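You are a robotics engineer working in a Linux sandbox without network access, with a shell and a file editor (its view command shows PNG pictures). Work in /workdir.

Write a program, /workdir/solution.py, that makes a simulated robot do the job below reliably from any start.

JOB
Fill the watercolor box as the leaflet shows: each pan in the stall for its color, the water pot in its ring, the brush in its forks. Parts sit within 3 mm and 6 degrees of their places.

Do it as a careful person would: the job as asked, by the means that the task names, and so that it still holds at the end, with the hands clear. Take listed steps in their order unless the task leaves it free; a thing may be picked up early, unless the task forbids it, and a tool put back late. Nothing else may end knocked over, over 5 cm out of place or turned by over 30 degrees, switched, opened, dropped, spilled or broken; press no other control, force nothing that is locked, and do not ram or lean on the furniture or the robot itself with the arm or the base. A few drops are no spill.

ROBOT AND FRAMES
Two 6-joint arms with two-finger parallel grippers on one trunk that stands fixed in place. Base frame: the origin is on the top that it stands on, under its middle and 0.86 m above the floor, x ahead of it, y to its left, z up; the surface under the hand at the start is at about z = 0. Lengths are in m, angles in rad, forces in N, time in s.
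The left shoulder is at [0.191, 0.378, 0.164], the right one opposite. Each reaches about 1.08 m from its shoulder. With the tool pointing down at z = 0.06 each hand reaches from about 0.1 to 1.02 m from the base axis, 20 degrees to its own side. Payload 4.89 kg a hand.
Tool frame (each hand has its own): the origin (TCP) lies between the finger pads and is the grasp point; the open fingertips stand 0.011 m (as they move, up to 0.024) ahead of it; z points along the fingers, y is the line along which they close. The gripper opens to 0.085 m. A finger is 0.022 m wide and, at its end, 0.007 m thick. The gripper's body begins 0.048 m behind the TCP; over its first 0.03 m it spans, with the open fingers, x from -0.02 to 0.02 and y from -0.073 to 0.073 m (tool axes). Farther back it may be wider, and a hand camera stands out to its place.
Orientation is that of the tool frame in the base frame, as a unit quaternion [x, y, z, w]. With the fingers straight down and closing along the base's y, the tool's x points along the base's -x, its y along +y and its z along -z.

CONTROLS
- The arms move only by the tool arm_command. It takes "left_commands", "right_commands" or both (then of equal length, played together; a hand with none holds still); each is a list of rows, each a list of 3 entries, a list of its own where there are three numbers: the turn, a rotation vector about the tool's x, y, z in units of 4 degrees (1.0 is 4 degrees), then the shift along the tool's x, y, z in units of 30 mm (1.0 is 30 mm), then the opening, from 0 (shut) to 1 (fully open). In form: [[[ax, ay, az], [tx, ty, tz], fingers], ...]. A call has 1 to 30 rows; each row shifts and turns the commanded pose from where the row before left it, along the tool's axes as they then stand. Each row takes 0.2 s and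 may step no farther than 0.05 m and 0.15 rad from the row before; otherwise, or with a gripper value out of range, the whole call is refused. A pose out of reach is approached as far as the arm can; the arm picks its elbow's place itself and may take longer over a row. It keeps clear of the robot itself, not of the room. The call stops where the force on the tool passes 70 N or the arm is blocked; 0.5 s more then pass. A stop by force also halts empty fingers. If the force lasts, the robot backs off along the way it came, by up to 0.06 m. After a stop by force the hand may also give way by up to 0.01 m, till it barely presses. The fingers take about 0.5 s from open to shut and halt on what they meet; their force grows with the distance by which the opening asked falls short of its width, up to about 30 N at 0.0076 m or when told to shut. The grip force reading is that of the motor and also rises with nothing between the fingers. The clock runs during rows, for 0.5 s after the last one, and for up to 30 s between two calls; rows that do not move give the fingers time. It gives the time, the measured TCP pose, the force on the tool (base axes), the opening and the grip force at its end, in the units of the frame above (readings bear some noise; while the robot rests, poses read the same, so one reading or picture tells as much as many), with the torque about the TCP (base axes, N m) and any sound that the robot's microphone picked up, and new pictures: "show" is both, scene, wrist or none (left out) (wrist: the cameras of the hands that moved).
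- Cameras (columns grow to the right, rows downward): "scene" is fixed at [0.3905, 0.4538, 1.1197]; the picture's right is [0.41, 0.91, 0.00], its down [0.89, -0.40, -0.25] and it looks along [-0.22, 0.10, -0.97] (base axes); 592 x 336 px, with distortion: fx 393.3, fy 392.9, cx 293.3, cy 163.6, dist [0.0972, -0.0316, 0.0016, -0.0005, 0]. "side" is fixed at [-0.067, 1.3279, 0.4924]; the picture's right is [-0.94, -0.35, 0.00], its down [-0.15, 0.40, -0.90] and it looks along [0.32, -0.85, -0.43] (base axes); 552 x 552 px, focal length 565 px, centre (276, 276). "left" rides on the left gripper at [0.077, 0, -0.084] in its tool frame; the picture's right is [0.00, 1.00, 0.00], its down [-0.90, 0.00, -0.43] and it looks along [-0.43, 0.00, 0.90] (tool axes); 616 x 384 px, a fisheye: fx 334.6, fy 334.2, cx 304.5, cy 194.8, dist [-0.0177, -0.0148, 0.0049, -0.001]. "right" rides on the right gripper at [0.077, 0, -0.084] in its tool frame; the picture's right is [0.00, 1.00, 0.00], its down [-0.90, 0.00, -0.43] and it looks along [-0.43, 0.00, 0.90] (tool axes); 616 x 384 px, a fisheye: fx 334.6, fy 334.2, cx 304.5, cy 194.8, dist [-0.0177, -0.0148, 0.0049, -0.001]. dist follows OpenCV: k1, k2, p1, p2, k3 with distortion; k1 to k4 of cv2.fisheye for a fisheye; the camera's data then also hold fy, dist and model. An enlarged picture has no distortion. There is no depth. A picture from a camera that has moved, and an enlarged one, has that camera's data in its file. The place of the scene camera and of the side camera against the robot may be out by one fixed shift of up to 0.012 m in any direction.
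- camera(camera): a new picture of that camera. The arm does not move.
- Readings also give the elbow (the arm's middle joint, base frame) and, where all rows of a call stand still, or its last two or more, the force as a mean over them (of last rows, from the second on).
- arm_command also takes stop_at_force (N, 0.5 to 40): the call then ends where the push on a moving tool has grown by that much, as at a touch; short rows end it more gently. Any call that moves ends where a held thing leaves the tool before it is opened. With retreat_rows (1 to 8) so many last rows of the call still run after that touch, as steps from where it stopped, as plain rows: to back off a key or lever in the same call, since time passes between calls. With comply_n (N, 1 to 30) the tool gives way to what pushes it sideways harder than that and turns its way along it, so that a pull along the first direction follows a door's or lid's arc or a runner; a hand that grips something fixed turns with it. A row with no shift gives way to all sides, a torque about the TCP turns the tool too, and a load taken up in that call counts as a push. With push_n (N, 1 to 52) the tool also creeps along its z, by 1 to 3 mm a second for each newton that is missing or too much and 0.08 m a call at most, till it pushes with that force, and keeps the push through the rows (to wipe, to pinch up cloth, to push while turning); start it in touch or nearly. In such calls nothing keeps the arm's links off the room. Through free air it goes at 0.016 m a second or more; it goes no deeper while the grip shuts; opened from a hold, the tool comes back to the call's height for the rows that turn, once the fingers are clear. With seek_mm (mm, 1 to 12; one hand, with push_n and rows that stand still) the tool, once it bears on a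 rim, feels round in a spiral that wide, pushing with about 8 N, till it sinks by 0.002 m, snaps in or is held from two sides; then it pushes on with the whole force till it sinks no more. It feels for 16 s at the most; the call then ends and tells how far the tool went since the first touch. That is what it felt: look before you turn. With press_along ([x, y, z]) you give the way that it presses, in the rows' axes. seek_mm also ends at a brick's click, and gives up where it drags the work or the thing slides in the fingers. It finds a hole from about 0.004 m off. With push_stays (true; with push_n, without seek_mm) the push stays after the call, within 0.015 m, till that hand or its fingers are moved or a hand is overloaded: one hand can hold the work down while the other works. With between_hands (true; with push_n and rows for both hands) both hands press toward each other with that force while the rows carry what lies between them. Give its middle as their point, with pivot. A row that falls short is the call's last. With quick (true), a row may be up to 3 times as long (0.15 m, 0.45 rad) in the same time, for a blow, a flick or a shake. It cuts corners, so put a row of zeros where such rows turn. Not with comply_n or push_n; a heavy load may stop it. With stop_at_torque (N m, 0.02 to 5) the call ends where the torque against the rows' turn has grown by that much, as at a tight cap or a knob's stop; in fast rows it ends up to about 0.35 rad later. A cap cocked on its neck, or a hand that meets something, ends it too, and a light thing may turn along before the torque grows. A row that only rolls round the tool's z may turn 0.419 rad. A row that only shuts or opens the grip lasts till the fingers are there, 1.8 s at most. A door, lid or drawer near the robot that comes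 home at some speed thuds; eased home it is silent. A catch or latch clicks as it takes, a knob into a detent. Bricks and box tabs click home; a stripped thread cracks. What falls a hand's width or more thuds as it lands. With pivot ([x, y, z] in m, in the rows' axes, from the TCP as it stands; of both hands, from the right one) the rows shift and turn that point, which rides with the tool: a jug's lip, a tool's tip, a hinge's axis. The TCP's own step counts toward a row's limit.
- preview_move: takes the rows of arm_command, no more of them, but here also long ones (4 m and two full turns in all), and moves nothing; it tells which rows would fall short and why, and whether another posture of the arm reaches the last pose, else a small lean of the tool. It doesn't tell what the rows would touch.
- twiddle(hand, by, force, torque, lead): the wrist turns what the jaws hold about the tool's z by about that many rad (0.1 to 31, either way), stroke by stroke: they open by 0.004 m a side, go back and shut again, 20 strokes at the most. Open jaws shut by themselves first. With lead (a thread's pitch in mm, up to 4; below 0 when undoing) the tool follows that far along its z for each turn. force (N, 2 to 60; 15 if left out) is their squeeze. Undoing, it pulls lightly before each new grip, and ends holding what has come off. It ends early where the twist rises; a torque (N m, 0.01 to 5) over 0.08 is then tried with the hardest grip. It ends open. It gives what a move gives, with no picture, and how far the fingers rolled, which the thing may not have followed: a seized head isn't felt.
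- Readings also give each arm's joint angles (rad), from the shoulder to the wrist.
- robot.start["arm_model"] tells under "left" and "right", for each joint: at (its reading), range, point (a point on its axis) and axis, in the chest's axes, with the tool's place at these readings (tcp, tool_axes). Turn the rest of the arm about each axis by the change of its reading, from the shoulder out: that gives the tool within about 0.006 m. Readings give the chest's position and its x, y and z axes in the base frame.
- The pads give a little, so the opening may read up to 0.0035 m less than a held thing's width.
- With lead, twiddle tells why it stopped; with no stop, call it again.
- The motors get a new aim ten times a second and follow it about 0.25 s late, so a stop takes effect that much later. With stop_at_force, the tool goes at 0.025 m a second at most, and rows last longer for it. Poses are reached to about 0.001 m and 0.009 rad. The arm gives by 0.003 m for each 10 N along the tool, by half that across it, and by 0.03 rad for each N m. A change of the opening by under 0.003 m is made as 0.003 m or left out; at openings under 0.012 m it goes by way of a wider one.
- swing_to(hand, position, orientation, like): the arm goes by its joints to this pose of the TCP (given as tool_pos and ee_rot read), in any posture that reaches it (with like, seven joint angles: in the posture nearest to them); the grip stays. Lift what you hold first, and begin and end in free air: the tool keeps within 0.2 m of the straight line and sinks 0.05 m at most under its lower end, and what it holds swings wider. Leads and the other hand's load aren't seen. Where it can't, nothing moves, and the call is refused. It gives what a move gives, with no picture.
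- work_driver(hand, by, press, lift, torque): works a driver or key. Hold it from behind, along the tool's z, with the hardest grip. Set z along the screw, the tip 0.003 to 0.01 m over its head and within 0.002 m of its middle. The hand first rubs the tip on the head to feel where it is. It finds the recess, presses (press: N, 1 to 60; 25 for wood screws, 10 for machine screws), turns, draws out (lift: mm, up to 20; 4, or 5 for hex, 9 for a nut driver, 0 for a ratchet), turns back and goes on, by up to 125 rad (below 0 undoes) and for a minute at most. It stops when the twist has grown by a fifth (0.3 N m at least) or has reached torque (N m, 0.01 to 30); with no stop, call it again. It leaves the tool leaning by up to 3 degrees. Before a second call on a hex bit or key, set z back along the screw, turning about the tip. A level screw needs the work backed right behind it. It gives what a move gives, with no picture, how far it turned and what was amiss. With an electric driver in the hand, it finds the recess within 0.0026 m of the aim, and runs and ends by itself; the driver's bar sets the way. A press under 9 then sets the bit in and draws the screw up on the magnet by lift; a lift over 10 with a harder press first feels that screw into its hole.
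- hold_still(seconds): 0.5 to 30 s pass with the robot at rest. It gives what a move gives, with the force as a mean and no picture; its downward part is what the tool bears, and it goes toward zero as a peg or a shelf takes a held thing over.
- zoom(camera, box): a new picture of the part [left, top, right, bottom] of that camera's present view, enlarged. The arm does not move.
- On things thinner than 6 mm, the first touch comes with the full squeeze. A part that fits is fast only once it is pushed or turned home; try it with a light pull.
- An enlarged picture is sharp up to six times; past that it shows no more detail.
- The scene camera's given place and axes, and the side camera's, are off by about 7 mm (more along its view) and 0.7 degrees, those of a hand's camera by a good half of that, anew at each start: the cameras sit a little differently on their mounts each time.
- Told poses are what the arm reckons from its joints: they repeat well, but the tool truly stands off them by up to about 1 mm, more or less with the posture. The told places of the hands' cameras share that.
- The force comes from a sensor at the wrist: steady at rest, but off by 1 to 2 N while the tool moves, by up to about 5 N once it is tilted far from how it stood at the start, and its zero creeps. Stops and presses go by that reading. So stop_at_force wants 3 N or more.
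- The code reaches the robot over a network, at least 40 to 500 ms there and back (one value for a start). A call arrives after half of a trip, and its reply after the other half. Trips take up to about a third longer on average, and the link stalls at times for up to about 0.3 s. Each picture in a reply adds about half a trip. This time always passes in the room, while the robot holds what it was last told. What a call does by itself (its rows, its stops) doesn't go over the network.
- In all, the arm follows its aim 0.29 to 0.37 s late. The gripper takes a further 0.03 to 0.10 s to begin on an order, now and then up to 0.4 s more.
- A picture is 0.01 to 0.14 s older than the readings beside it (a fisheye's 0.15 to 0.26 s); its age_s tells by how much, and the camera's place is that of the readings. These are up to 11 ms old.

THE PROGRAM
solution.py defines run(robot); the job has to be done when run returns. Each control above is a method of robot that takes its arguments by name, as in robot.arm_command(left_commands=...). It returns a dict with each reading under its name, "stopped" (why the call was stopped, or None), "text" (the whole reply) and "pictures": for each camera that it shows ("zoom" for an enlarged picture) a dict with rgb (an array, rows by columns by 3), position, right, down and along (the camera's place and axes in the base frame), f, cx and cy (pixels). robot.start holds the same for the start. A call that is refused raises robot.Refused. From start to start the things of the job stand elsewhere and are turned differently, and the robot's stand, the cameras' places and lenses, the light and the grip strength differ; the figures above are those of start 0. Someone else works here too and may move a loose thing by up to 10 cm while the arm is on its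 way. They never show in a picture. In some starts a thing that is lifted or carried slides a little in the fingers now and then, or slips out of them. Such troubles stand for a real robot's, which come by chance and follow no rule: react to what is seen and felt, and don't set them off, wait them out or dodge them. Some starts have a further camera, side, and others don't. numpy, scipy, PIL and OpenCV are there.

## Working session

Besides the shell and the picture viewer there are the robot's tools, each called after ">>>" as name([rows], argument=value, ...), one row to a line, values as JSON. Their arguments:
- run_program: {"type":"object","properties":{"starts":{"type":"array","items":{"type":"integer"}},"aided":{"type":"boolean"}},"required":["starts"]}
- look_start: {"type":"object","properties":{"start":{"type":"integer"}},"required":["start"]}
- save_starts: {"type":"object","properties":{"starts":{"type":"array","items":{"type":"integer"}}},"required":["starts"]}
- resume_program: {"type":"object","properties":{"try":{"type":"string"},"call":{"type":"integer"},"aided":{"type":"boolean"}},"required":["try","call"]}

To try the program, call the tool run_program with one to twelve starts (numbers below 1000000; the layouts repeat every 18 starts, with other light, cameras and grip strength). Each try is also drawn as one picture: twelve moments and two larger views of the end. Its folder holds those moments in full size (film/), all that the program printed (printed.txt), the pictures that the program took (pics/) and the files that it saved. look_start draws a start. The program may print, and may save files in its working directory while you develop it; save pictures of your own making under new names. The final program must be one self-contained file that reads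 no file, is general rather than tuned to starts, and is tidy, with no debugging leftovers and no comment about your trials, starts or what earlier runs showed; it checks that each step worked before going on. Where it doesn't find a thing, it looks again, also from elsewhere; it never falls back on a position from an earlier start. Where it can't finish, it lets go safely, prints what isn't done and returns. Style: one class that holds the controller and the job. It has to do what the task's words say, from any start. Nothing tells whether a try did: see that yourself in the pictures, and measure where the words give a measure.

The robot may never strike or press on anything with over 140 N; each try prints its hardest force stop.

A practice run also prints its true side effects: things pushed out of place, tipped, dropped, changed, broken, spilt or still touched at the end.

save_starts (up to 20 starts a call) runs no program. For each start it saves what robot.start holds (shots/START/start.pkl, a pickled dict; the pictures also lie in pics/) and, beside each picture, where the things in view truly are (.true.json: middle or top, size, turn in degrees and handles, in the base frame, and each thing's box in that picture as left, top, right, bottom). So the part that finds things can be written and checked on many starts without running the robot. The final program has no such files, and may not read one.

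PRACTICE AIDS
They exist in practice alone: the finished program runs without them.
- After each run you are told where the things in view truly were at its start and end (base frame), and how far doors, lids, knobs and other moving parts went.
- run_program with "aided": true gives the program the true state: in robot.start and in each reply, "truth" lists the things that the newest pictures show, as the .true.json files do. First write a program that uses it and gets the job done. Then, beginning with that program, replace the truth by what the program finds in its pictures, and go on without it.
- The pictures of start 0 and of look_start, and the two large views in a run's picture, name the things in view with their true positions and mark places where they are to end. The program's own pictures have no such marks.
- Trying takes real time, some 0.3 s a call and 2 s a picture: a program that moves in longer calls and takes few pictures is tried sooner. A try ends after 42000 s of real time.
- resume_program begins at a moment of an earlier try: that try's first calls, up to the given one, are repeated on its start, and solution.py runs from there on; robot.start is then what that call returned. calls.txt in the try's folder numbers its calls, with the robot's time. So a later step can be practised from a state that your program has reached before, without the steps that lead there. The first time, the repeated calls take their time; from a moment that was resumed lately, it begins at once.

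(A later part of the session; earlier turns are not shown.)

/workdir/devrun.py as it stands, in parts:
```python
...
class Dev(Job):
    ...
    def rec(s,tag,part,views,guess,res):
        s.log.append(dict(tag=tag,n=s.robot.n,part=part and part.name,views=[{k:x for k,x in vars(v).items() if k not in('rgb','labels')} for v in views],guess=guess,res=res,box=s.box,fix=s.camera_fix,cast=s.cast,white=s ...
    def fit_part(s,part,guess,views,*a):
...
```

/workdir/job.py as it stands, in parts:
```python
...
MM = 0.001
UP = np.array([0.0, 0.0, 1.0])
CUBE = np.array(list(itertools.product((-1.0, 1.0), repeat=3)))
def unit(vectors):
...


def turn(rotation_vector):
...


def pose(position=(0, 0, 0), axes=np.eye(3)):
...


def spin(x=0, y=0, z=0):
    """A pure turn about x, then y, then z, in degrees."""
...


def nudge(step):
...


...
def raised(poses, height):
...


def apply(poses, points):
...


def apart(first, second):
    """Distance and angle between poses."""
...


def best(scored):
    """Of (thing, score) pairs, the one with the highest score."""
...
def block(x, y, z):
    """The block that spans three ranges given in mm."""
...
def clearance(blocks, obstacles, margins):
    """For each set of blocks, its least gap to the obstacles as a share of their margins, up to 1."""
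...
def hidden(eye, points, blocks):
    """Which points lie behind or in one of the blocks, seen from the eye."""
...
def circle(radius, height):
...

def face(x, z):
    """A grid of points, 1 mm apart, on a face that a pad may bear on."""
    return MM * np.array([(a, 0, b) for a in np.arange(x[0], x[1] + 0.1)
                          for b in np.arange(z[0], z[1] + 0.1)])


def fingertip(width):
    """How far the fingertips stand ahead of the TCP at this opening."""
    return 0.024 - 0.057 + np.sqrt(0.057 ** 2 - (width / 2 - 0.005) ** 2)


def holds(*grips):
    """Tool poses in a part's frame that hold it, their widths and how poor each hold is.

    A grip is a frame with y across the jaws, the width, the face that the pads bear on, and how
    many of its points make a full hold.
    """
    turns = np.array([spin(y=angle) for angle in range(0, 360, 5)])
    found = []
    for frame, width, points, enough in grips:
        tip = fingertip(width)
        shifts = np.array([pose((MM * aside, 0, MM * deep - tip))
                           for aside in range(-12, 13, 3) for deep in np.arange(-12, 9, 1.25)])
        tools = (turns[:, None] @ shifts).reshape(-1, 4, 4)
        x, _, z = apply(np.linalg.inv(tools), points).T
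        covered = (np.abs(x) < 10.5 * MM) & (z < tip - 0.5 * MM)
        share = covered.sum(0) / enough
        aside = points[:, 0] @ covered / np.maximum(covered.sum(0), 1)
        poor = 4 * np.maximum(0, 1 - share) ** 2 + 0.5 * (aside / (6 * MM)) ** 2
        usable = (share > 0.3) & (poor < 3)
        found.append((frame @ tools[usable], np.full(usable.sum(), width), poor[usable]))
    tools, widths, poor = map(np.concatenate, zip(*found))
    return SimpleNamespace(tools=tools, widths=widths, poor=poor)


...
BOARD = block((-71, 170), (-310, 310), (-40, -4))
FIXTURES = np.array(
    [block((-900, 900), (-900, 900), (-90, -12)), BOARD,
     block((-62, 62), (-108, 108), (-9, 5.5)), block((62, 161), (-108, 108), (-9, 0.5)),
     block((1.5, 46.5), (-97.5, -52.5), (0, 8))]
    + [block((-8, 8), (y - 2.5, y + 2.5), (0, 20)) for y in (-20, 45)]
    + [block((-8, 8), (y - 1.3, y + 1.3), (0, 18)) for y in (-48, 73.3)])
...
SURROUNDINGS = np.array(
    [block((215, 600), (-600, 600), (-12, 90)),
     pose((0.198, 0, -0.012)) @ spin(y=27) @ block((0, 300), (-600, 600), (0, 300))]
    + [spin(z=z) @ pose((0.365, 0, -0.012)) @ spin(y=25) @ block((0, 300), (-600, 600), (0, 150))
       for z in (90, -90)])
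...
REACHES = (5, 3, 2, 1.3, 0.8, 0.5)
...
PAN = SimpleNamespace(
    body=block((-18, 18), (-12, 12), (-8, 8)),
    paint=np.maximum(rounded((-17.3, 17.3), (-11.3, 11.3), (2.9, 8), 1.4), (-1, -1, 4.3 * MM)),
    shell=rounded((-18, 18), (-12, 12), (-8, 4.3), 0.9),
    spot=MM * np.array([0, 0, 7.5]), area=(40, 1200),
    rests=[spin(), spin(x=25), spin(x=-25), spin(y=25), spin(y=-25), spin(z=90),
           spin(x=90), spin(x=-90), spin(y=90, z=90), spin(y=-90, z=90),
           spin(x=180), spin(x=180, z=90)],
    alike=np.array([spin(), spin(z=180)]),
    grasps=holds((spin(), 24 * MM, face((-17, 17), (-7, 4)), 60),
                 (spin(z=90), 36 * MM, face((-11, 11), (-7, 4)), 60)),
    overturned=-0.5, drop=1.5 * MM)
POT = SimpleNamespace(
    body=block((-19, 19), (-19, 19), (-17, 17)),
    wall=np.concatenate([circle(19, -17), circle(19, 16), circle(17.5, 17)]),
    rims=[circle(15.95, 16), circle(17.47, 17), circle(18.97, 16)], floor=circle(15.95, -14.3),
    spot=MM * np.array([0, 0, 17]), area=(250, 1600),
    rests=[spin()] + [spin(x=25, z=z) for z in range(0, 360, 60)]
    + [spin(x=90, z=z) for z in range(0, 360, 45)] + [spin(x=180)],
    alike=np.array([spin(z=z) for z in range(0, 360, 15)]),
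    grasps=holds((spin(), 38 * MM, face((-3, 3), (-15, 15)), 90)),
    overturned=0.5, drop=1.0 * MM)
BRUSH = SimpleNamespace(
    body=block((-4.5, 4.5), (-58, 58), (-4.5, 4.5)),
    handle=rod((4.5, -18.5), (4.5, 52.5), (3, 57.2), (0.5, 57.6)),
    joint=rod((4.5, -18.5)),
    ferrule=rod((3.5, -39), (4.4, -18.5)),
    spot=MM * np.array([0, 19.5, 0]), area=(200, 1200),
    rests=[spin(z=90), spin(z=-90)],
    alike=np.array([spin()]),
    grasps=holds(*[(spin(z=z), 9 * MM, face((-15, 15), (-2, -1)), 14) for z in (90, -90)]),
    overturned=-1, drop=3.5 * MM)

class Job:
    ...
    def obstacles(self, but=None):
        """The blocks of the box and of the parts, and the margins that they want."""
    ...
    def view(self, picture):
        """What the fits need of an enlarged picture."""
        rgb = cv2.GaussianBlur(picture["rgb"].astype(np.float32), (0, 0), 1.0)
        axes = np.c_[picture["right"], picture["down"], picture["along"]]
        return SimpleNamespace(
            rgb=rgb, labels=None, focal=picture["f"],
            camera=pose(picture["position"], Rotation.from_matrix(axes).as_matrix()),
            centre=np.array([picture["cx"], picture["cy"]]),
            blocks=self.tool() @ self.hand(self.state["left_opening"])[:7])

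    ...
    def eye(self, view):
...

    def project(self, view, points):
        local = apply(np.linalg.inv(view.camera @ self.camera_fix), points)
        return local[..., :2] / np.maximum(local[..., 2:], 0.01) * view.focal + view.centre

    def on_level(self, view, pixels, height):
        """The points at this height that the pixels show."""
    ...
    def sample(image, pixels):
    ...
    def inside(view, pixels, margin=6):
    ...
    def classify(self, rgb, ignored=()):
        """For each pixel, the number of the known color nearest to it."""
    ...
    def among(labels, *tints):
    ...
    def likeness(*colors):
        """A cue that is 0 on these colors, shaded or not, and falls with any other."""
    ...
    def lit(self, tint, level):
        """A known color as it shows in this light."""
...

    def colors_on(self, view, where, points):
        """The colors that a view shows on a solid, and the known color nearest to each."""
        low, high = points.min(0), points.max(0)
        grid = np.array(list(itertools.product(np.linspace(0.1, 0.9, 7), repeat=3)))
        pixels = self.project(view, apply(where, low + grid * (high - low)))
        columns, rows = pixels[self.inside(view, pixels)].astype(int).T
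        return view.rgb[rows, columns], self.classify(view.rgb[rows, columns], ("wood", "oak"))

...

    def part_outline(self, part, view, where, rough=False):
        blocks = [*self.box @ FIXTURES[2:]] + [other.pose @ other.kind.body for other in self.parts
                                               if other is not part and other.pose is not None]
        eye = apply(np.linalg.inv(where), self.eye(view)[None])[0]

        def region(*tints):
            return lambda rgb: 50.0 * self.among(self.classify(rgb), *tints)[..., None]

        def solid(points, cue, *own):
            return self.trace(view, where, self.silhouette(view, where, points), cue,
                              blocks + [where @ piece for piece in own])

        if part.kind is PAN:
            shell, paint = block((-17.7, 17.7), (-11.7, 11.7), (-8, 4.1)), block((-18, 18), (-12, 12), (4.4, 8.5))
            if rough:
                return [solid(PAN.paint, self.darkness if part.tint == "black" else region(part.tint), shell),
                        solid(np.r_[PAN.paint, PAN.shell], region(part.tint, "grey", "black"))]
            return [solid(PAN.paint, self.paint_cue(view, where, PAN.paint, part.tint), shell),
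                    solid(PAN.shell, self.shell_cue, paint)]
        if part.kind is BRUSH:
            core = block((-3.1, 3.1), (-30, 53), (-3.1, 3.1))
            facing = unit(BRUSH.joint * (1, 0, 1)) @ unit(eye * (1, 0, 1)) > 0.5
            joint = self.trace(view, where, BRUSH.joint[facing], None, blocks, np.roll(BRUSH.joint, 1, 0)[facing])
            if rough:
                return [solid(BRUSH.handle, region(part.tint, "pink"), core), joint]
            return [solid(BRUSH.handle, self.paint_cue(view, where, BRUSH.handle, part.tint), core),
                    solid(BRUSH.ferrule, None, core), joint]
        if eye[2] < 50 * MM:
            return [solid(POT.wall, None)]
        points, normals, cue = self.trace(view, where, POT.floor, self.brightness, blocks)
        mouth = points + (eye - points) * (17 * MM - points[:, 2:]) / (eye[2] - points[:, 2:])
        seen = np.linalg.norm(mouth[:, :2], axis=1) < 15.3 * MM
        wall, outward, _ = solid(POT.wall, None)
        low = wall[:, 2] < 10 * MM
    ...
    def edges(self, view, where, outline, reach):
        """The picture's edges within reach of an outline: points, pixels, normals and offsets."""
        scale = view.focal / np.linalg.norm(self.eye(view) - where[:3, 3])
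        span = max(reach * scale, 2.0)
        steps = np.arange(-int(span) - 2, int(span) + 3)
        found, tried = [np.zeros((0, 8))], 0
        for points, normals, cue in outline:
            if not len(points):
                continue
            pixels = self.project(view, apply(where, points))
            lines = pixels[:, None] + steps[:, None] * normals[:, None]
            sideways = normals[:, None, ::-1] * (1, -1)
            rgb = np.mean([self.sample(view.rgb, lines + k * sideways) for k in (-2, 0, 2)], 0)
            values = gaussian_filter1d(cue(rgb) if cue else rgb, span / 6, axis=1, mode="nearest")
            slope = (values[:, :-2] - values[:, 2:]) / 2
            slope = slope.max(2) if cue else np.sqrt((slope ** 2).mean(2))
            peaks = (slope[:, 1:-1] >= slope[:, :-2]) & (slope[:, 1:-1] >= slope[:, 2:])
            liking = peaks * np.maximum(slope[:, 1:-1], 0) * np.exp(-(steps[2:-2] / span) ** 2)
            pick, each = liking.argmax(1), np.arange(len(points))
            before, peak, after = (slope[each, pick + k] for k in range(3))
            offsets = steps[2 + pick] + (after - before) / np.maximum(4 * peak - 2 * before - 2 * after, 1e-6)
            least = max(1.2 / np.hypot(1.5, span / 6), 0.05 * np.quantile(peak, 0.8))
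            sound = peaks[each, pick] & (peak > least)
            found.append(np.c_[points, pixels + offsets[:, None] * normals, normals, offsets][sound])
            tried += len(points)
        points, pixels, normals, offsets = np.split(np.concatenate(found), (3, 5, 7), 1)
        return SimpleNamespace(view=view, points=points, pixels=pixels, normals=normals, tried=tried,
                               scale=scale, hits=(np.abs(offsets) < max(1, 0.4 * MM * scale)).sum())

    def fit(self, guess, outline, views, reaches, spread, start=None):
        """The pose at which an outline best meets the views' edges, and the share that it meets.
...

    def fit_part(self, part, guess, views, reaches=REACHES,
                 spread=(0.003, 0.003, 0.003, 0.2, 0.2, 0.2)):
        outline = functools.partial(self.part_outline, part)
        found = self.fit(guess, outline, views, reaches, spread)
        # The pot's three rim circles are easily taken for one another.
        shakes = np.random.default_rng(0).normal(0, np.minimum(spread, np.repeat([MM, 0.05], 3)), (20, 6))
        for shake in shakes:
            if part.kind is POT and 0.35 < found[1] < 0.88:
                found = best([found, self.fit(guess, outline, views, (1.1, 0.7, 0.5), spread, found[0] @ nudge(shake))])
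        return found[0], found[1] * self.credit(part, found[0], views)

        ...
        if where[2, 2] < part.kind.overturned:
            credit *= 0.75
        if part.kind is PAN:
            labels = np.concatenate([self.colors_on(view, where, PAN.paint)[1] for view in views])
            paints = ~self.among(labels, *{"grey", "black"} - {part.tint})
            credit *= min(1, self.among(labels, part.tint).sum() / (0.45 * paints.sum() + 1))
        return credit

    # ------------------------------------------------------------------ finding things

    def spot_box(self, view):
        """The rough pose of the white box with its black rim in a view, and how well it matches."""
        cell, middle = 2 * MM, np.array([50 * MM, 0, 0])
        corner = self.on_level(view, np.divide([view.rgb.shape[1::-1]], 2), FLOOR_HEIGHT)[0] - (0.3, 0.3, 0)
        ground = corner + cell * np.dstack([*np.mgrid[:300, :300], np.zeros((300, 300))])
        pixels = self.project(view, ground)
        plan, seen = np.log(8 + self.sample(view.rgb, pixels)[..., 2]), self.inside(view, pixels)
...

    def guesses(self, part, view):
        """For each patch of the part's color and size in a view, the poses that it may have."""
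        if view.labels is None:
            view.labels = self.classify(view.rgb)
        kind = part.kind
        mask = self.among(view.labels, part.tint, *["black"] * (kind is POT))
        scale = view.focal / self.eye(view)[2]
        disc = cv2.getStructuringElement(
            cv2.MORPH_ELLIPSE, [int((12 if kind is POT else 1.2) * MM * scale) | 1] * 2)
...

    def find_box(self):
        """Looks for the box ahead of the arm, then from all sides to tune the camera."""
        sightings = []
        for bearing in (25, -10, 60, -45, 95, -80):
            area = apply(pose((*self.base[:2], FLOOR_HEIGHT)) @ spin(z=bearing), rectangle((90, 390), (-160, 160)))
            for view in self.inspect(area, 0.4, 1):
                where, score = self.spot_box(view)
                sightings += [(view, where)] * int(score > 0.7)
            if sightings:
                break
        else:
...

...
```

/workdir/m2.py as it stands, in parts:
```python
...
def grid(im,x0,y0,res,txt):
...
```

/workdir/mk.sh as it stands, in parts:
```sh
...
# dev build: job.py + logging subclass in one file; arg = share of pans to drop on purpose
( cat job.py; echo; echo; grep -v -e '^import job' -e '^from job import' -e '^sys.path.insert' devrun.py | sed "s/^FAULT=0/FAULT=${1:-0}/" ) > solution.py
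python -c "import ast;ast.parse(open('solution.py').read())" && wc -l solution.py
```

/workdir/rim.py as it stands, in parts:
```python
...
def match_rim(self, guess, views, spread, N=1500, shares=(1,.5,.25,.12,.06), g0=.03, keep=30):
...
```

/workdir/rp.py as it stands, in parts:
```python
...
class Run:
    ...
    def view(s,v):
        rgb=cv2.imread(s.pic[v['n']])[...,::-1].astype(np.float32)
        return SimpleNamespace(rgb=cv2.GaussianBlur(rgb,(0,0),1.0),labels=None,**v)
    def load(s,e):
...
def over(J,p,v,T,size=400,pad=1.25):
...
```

View /workdir/viz/a.png

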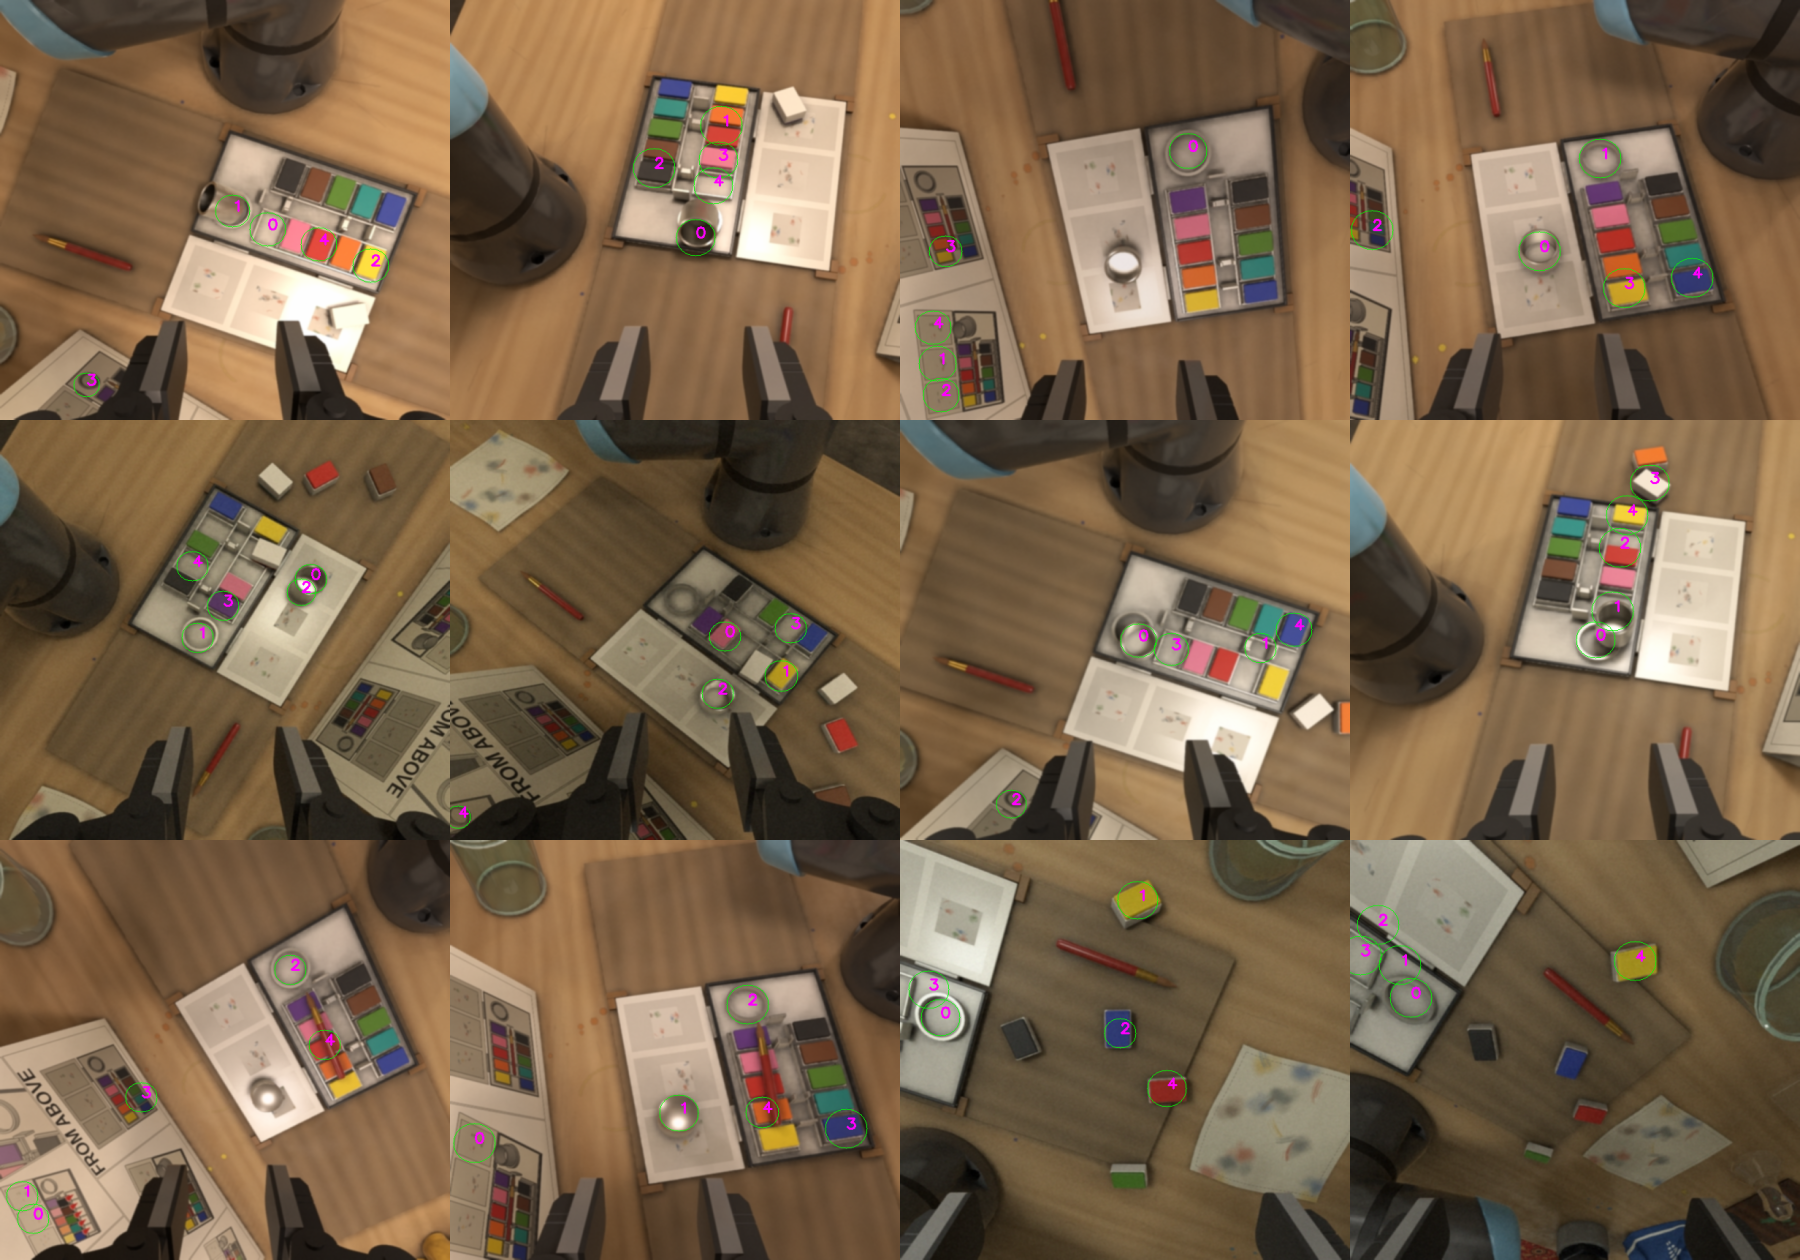

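```bash
cd /workdir && export OMP_NUM_THREADS=1 OPENBLAS_NUM_THREADS=1; python - <<'E'
s=open('job.py').read()
def rep(old,new,cnt=1):
    global s
    assert s.count(old)>=1,old
    s=s.replace(old,new)
def between(a,b,new):
    global s
    i=s.index(a); j=s.index(b,i); s=s[:i]+new+s[j:]

# ---- shapes
rep('''    spot=MM * np.array([0, 0, 7.5]), area=(40, 1200),
''','''    cup=block((-18, 18), (-12, 12), (-8, 4.3)),
    skin=np.r_[grid(range(-14, 15, 4), range(-9, 10, 3), [8]),
               grid((-17.3, 17.3), range(-9, 10, 2), [6.5]),
               grid(range(-15, 16, 2), (-11.3, 11.3), [6.5])],
    area=(25, 1300),
''')
rep("           spin(x=180), spin(x=180, z=90)],","           *(spin(x=180, z=z) for z in (0, 90, 34, -34))],")
rep("    overturned=-0.5, drop=1.5 * MM)","    drop=1.5 * MM)")
rep("    spot=MM * np.array([0, 0, 17]), area=(250, 1600),","    skin=grid([0], [0], [17]), area=(250, 1600),")
rep('''    rests=[spin()] + [spin(x=25, z=z) for z in range(0, 360, 60)]
    + [spin(x=90, z=z) for z in range(0, 360, 45)] + [spin(x=180)],''','''    rests=[spin(), *(spin(x=x, z=z) for x in (25, 55, 90) for z in range(0, 360, 45)), spin(x=180)],''')
rep("    overturned=0.5, drop=1.0 * MM)","    drop=1.0 * MM)")
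rep("    spot=MM * np.array([0, 19.5, 0]), area=(200, 1200),","    skin=grid((-2, 2), range(-14, 54, 2), (-2, 2)), area=(200, 2600),")
rep("    overturned=-1, drop=3.5 * MM)","    drop=3.5 * MM)")
between('def face(x, z):','def fingertip','''def grid(x, y, z):
    return MM * np.array(list(itertools.product(x, y, z)))


''')
rep("face((-17, 17), (-7, 4))","grid(range(-17, 18), [0], range(-7, 5))")
rep("face((-11, 11), (-7, 4))","grid(range(-11, 12), [0], range(-7, 5))")
rep("face((-3, 3), (-15, 15))","grid(range(-3, 4), [0], range(-15, 16))")
rep("face((-15, 15), (-2, -1))","grid(range(-15, 16), [0], (-2, -1))")
rep('''    A grip is a frame with y across the jaws, the width, the face that the pads bear on, and how
    many of its points make a full hold.''','''    A grip is a frame with y across the jaws, the width, points on the face that the pads bear on,
    and how many of them make a full hold.''')

# ---- colors
between('    def colors_on(self','    def part_outline','''    def shown(self, part, view, where):
        """The points of a part's color that its own shell leaves in sight."""
        points = apply(where, part.kind.skin)
        if part.kind is PAN:
            return points[~hidden(self.eye(view), points, (where @ PAN.cup)[None])]
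        return points

    def colors_on(self, part, view, where):
        """What a view shows where a part has its color, and the known color nearest to each."""
        pixels = self.project(view, self.shown(part, view, where))
        columns, rows = pixels[self.inside(view, pixels)].astype(int).T
        return view.rgb[rows, columns], self.classify(view.rgb[rows, columns], ("wood", "oak"))

    def paint_cue(self, part, view, where):
        """The likeness to the color that a part has in this view."""
        colors, labels = self.colors_on(part, view, where)
        painted = self.among(labels, part.tint)
        if painted.sum() < 6:
            return lambda rgb: 0 * rgb[..., :1]
        if part.tint == "black":
            return self.darkness
        color = np.median(colors[painted], 0)
        shaded = self.lit(part.tint, color.max())
        return self.likeness(color, (color + shaded) / 2, shaded)

''')
rep("self.paint_cue(view, where, PAN.paint, part.tint)","self.paint_cue(part, view, where)")
rep("self.paint_cue(view, where, BRUSH.handle, part.tint)","self.paint_cue(part, view, where)")

between('    def fit_part(self','    # ------------------------------------------------------------------ finding things','''    def match_rim(self, guess, views, spread):
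        """The pose near a guess at which the views' edges run best along the pot's rim.

        Its three circles are easily taken for one another, so many poses are tried at once.
        """
        top, rng = guess @ pose(POT.skin[0]), np.random.default_rng(0)
        rim = np.concatenate(POT.rims)[::2] - POT.skin
        steps = np.zeros((1, 6))
        for view in views:
            if view.grain is None:
                down, right = np.gradient(np.log(view.rgb.mean(2) + 8))
                view.grain = (np.dstack([right ** 2 - down ** 2, 2 * right * down])
                              / (right ** 2 + down ** 2 + 0.001)[..., None])
        for sigma in np.outer(1.3 * 0.5 ** np.arange(5), spread):
            steps = rng.choice(steps, 1500) + rng.normal(0, sigma, (1500, 6))
            rims, support = apply(top, rim @ turn(-steps[:, 3:]) + steps[:, None, :3]), 0
            for view in views:
                pixels = self.project(view, rims)
                x, y = np.moveaxis(unit(pixels - pixels.mean(1, keepdims=True)), 2, 0)
                grain = cv2.GaussianBlur(view.grain, (0, 0), sigma[0] * self.scale(view, top) / 4)
                support += (self.sample(grain, pixels) * np.dstack([x * x - y * y, 2 * x * y])).sum((1, 2))
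            steps = steps[np.argsort(-support)[:30]]
        return top @ nudge(steps[0]) @ pose(-POT.skin[0])

    def fit_part(self, part, guess, views, reaches=REACHES,
                 spread=(0.003, 0.003, 0.003, 0.2, 0.2, 0.2)):
        outline = functools.partial(self.part_outline, part)
        where, score = self.fit(guess, outline, views, reaches, spread)
        if part.kind is POT and 0.3 < score < 0.88 and where[2, 2] > 0.3:
            start = self.match_rim(guess, views, spread)
            where, score = best([(where, score), self.fit(guess, outline, views, (1.1, 0.7, 0.5), spread, start)])
        return where, score * self.credit(part, where, views)

    def credit(self, part, where, views):
        """How far a fit is to be believed, its edges apart."""
        body = (where @ part.kind.body)[None, None]
        solids = [*self.box @ FIXTURES[:2]] + [other.pose @ other.kind.body for other in self.parts
                                               if other.done and other is not part]
        sunk = clearance(body, solids, MM)[0] < -7
        afloat = not self.held and clearance(body, self.obstacles(part)[0], 8 * MM)[0] == 1
        astray = clearance(body, self.box @ SURROUNDINGS, MM)[0] < 0
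        credit = 0.6 ** sum([sunk, afloat, astray])
        # With its mouth out of sight the pot shows fewer edges, and these are met more easily.
        if part.kind is POT and where[2, 2] < 0.4:
            credit *= 0.75
        if part.kind is PAN:
            labels = np.concatenate([self.colors_on(part, view, where)[1] for view in views])
            paints = ~self.among(labels, *{"grey", "black"} - {part.tint})
            share = self.among(labels, part.tint).sum() / (0.45 * paints.sum() + 5)
            credit *= np.clip(share, 0.6 if where[2, 2] < -0.5 else 0, 1)
        return credit

''')
rep("            rgb=rgb, labels=None, focal","            rgb=rgb, labels=None, grain=None, focal")
rep('''    def project(self, view, points):''','''    def scale(self, view, where):
        """Pixels per metre at this pose."""
        return view.focal / np.linalg.norm(self.eye(view) - where[:3, 3])

    def project(self, view, points):''')
rep("        scale = view.focal / np.linalg.norm(self.eye(view) - where[:3, 3])\n        span","        scale = self.scale(view, where)\n        span")

between('    def guesses(self','    def find_box(self','''    def patches(self, part, view, white):
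        """Outlines in a view of patches that have a part's color, or a pan's white."""
        if view.labels is None:
            view.labels = self.classify(view.rgb)
        scale, grey = MM * view.focal / self.eye(view)[2], view.rgb.mean(2) / self.white
        mask, least = self.among(view.labels, "grey" if white else part.tint), 10 if white else 1.2
        masks, outlines = [mask], []
        if part.kind is POT:
            masks, least = [self.among(view.labels, "grey", "black")], 12
            circles = cv2.HoughCircles(np.uint8(np.minimum(200 * grey, 255)), cv2.HOUGH_GRADIENT, 1, 20 * scale,
                                       param1=60, param2=12, minRadius=int(13 * scale), maxRadius=int(22 * scale))
            if circles is not None:
                outlines = [np.float32((x, y) + circle(radius, 0)[:, :2] / MM) for x, y, radius in circles[0, :3]]
        elif part.tint == "black" and not white:
            masks.append(mask & (grey < 0.3))
        disc = cv2.getStructuringElement(cv2.MORPH_ELLIPSE, [int(least * scale) | 1] * 2)
        for mask in masks:
            opened = cv2.morphologyEx(mask.astype(np.uint8), cv2.MORPH_OPEN, disc)
            outlines += cv2.findContours(opened, cv2.RETR_LIST, cv2.CHAIN_APPROX_SIMPLE)[0]
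        return [cv2.convexHull(outline)[:, 0] for outline in outlines]

    def spots(self, part, view, white):
        """The middles and bearings of the largest patches that might be a part, on or near the board."""
        height, found = self.box[2, 3] + 0.01, []
        for hull in self.patches(part, view, white):
            flat = np.float32(self.on_level(view, hull, height)[:, :2] / MM)
            moments = cv2.moments(flat)
            if not (part.kind.area[0] < moments["m00"] < part.kind.area[1] and self.inside(view, hull, 2).all()):
                continue
            middle = np.divide((moments["m10"], moments["m01"]), moments["m00"])
            _, (length, breadth), bearing = cv2.minAreaRect(flat)
            bearing += 90 * (length < breadth)
            # Where the brush lies on a red pan, only the patch's longest span is its own.
            if part.kind is BRUSH and min(length, breadth) > 16:
                start, end = max(itertools.combinations(flat, 2), key=lambda ends: np.linalg.norm(ends[0] - ends[1]))
                middle, bearing = (start + end) / 2, np.degrees(np.arctan2(*(end - start)[::-1]))
            spot = pose((*MM * middle, height)) @ spin(z=bearing)
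            if (clearance((spot @ pose(axes=MM * np.eye(3)))[None, None], [self.box @ BOARD], 0.15)[0] < 1
                    and not hidden(self.eye(view), spot[None, :3, 3], view.blocks)[0]):
                found.append((moments["m00"], spot))
        return [spot for _, spot in sorted(found, key=lambda pair: -pair[0])[:8]]

    def guesses(self, part, view):
        """The poses in which a part would show as a patch of the view, each with its rank."""
        kind, things = part.kind, self.obstacles(part)[0][2:]
        for white in (False, True) if kind is PAN else (False,):
            for spot in self.spots(part, view, white):
                pixel = self.project(view, spot[None, :3, 3])
                on_things = hidden(self.eye(view), spot[None, :3, 3] - 0.01 * UP, things)[0]
                for ground, (rank, rest) in itertools.product((-4, 6, 16) if on_things else (-4,), enumerate(kind.rests)):
                    half = apply(rest @ kind.body, CUBE)[:, 2].max()
                    where = raised(spot, MM * ground - 0.01 + half) @ rest
                    marks = self.shown(part, view, where)
                    if white or (kind is POT and where[2, 2] < 0.4):
                        marks = where[None, :3, 3] + half * UP
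                    if len(marks) and not (white and where[2, 2] > -0.5):
                        yield rank, pose(self.on_level(view, pixel, marks[:, 2].mean())[0] - marks.mean(0)) @ where

    def detect(self, part, views):
        """The pose of a part that best explains the views, and its score."""
        guesses = [guess for view in views for guess in self.guesses(part, view)]
        fits = []
        for rank in range(len(part.kind.rests)):
            for guess in (where for its_rank, where in guesses if its_rank == rank):
                showing = [view for view in views if self.inside(view, self.project(view, guess[None, :3, 3]))[0]]
                if showing:
                    where, score = self.fit_part(part, guess, showing)
                    fits.append((where, score * (1 if len(showing) > 1 else 0.7)))
            if best(fits)[1] > (0.8 if rank > 3 else 0.92):
                break
        return best(fits)

''')
open('job.py','w').write(s)
s=open('rp.py').read().replace("labels=None,**v)","labels=None,**{'grain':None,**v})"); open('rp.py','w').write(s)
s=open('devrun.py').read().replace("('rgb','labels')","('rgb','labels','grain')"); open('devrun.py','w').write(s)
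E
cat > d1.py <<'E'
"d1.py run:start/n/part ... detect on logged views"
from rp import *
import sys,os,time
from multiprocessing import Pool
def work(a):
    s,n,name=a.split('/'); R=Run('%s_start%s'%tuple(s.split(':')))
    e=next(e for e in R.log if e['n']>=int(n) and len(e['views'])>1); J,_,vs,e=R.load(e); p=next(p for p in J.parts if p.name.startswith(name)); p.pose=None; p.done=False
    t=time.time(); T,sc=J.detect(p,vs)
    if T is None: return a+' none',[]
    return '%s %s %.2f credit %.2f %s up %.2f %.0fs'%(a,[v.n for v in vs],sc,J.credit(p,T,vs),(T[:3,3]*1000).round(),T[2,2],time.time()-t),[over(J,p,v,T,225,1.3) for v in vs[:2]]
if __name__=='__main__':
    O=Pool(2).map(work,sys.argv[1:],1); ims=sum([o[1] for o in O],[])
    for o in O: print(o[0])
    while len(ims)%8: ims.append(ims[0]*0)
    cv2.imwrite('viz/a.png',np.vstack([np.hstack(ims[i:i+8]) for i in range(0,len(ims),8)])[...,::-1])
E
python d1.py 017:205/63/orange 017:205/67/orange 016:133/623/purple 016:133/623/water 016:133/619/water 016:128/971/orange 016:128/967/orange 016:128/971/water 016:134/633/purple 016:134/633/water 016:143/456/water 016:143/1152/water 016:143/737/brush 016:143/1152/brush 016:128/1134/brush 016:134/906/brush
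```

```text
017:205/63/orange [61, 63] 0.21 credit 0.60 [232. 564.  25.] up -1.00 2s
017:205/67/orange [65, 67] 0.40 credit 0.60 [257. 645.  17.] up -0.99 5s
016:133/623/purple [621, 623] 0.41 credit 1.00 [283. 443.  30.] up -0.08 10s
016:133/623/water [621, 623] 0.76 credit 1.00 [256. 434.  37.] up 0.51 52s
016:133/619/water [617, 619] 0.46 credit 1.00 [263. 496.  48.] up 0.61 63s
016:128/971/orange [969, 971] 0.43 credit 0.60 [230. 668.  15.] up -1.00 10s
016:128/967/orange [965, 967] 0.56 credit 0.91 [274. 577.  25.] up -1.00 4s
016:128/971/water [969, 971] 0.54 credit 1.00 [334. 562.  29.] up 0.97 98s
016:134/633/purple [631, 633] 0.40 credit 0.86 [266. 473.  26.] up -1.00 12s
016:134/633/water [631, 633] 0.58 credit 1.00 [270. 458.  37.] up 1.00 52s
016:143/456/water [454, 456] 0.58 credit 0.75 [337. 544.  27.] up -0.98 38s
016:143/1152/water [1150, 1152] 0.54 credit 0.75 [353. 566.  26.] up -1.00 40s
016:143/737/brush [735, 737] 0.83 credit 1.00 [259. 535.  33.] up 0.98 1s
016:143/1152/brush [1150, 1152] 0.75 credit 1.00 [258. 535.  32.] up 0.99 1s
016:128/1134/brush [1132, 1134] 0.61 credit 1.00 [311. 452.  14.] up 1.00 1s
016:134/906/brush [904, 906] 0.57 credit 1.00 [320. 447.  15.] up 1.00 1s
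```

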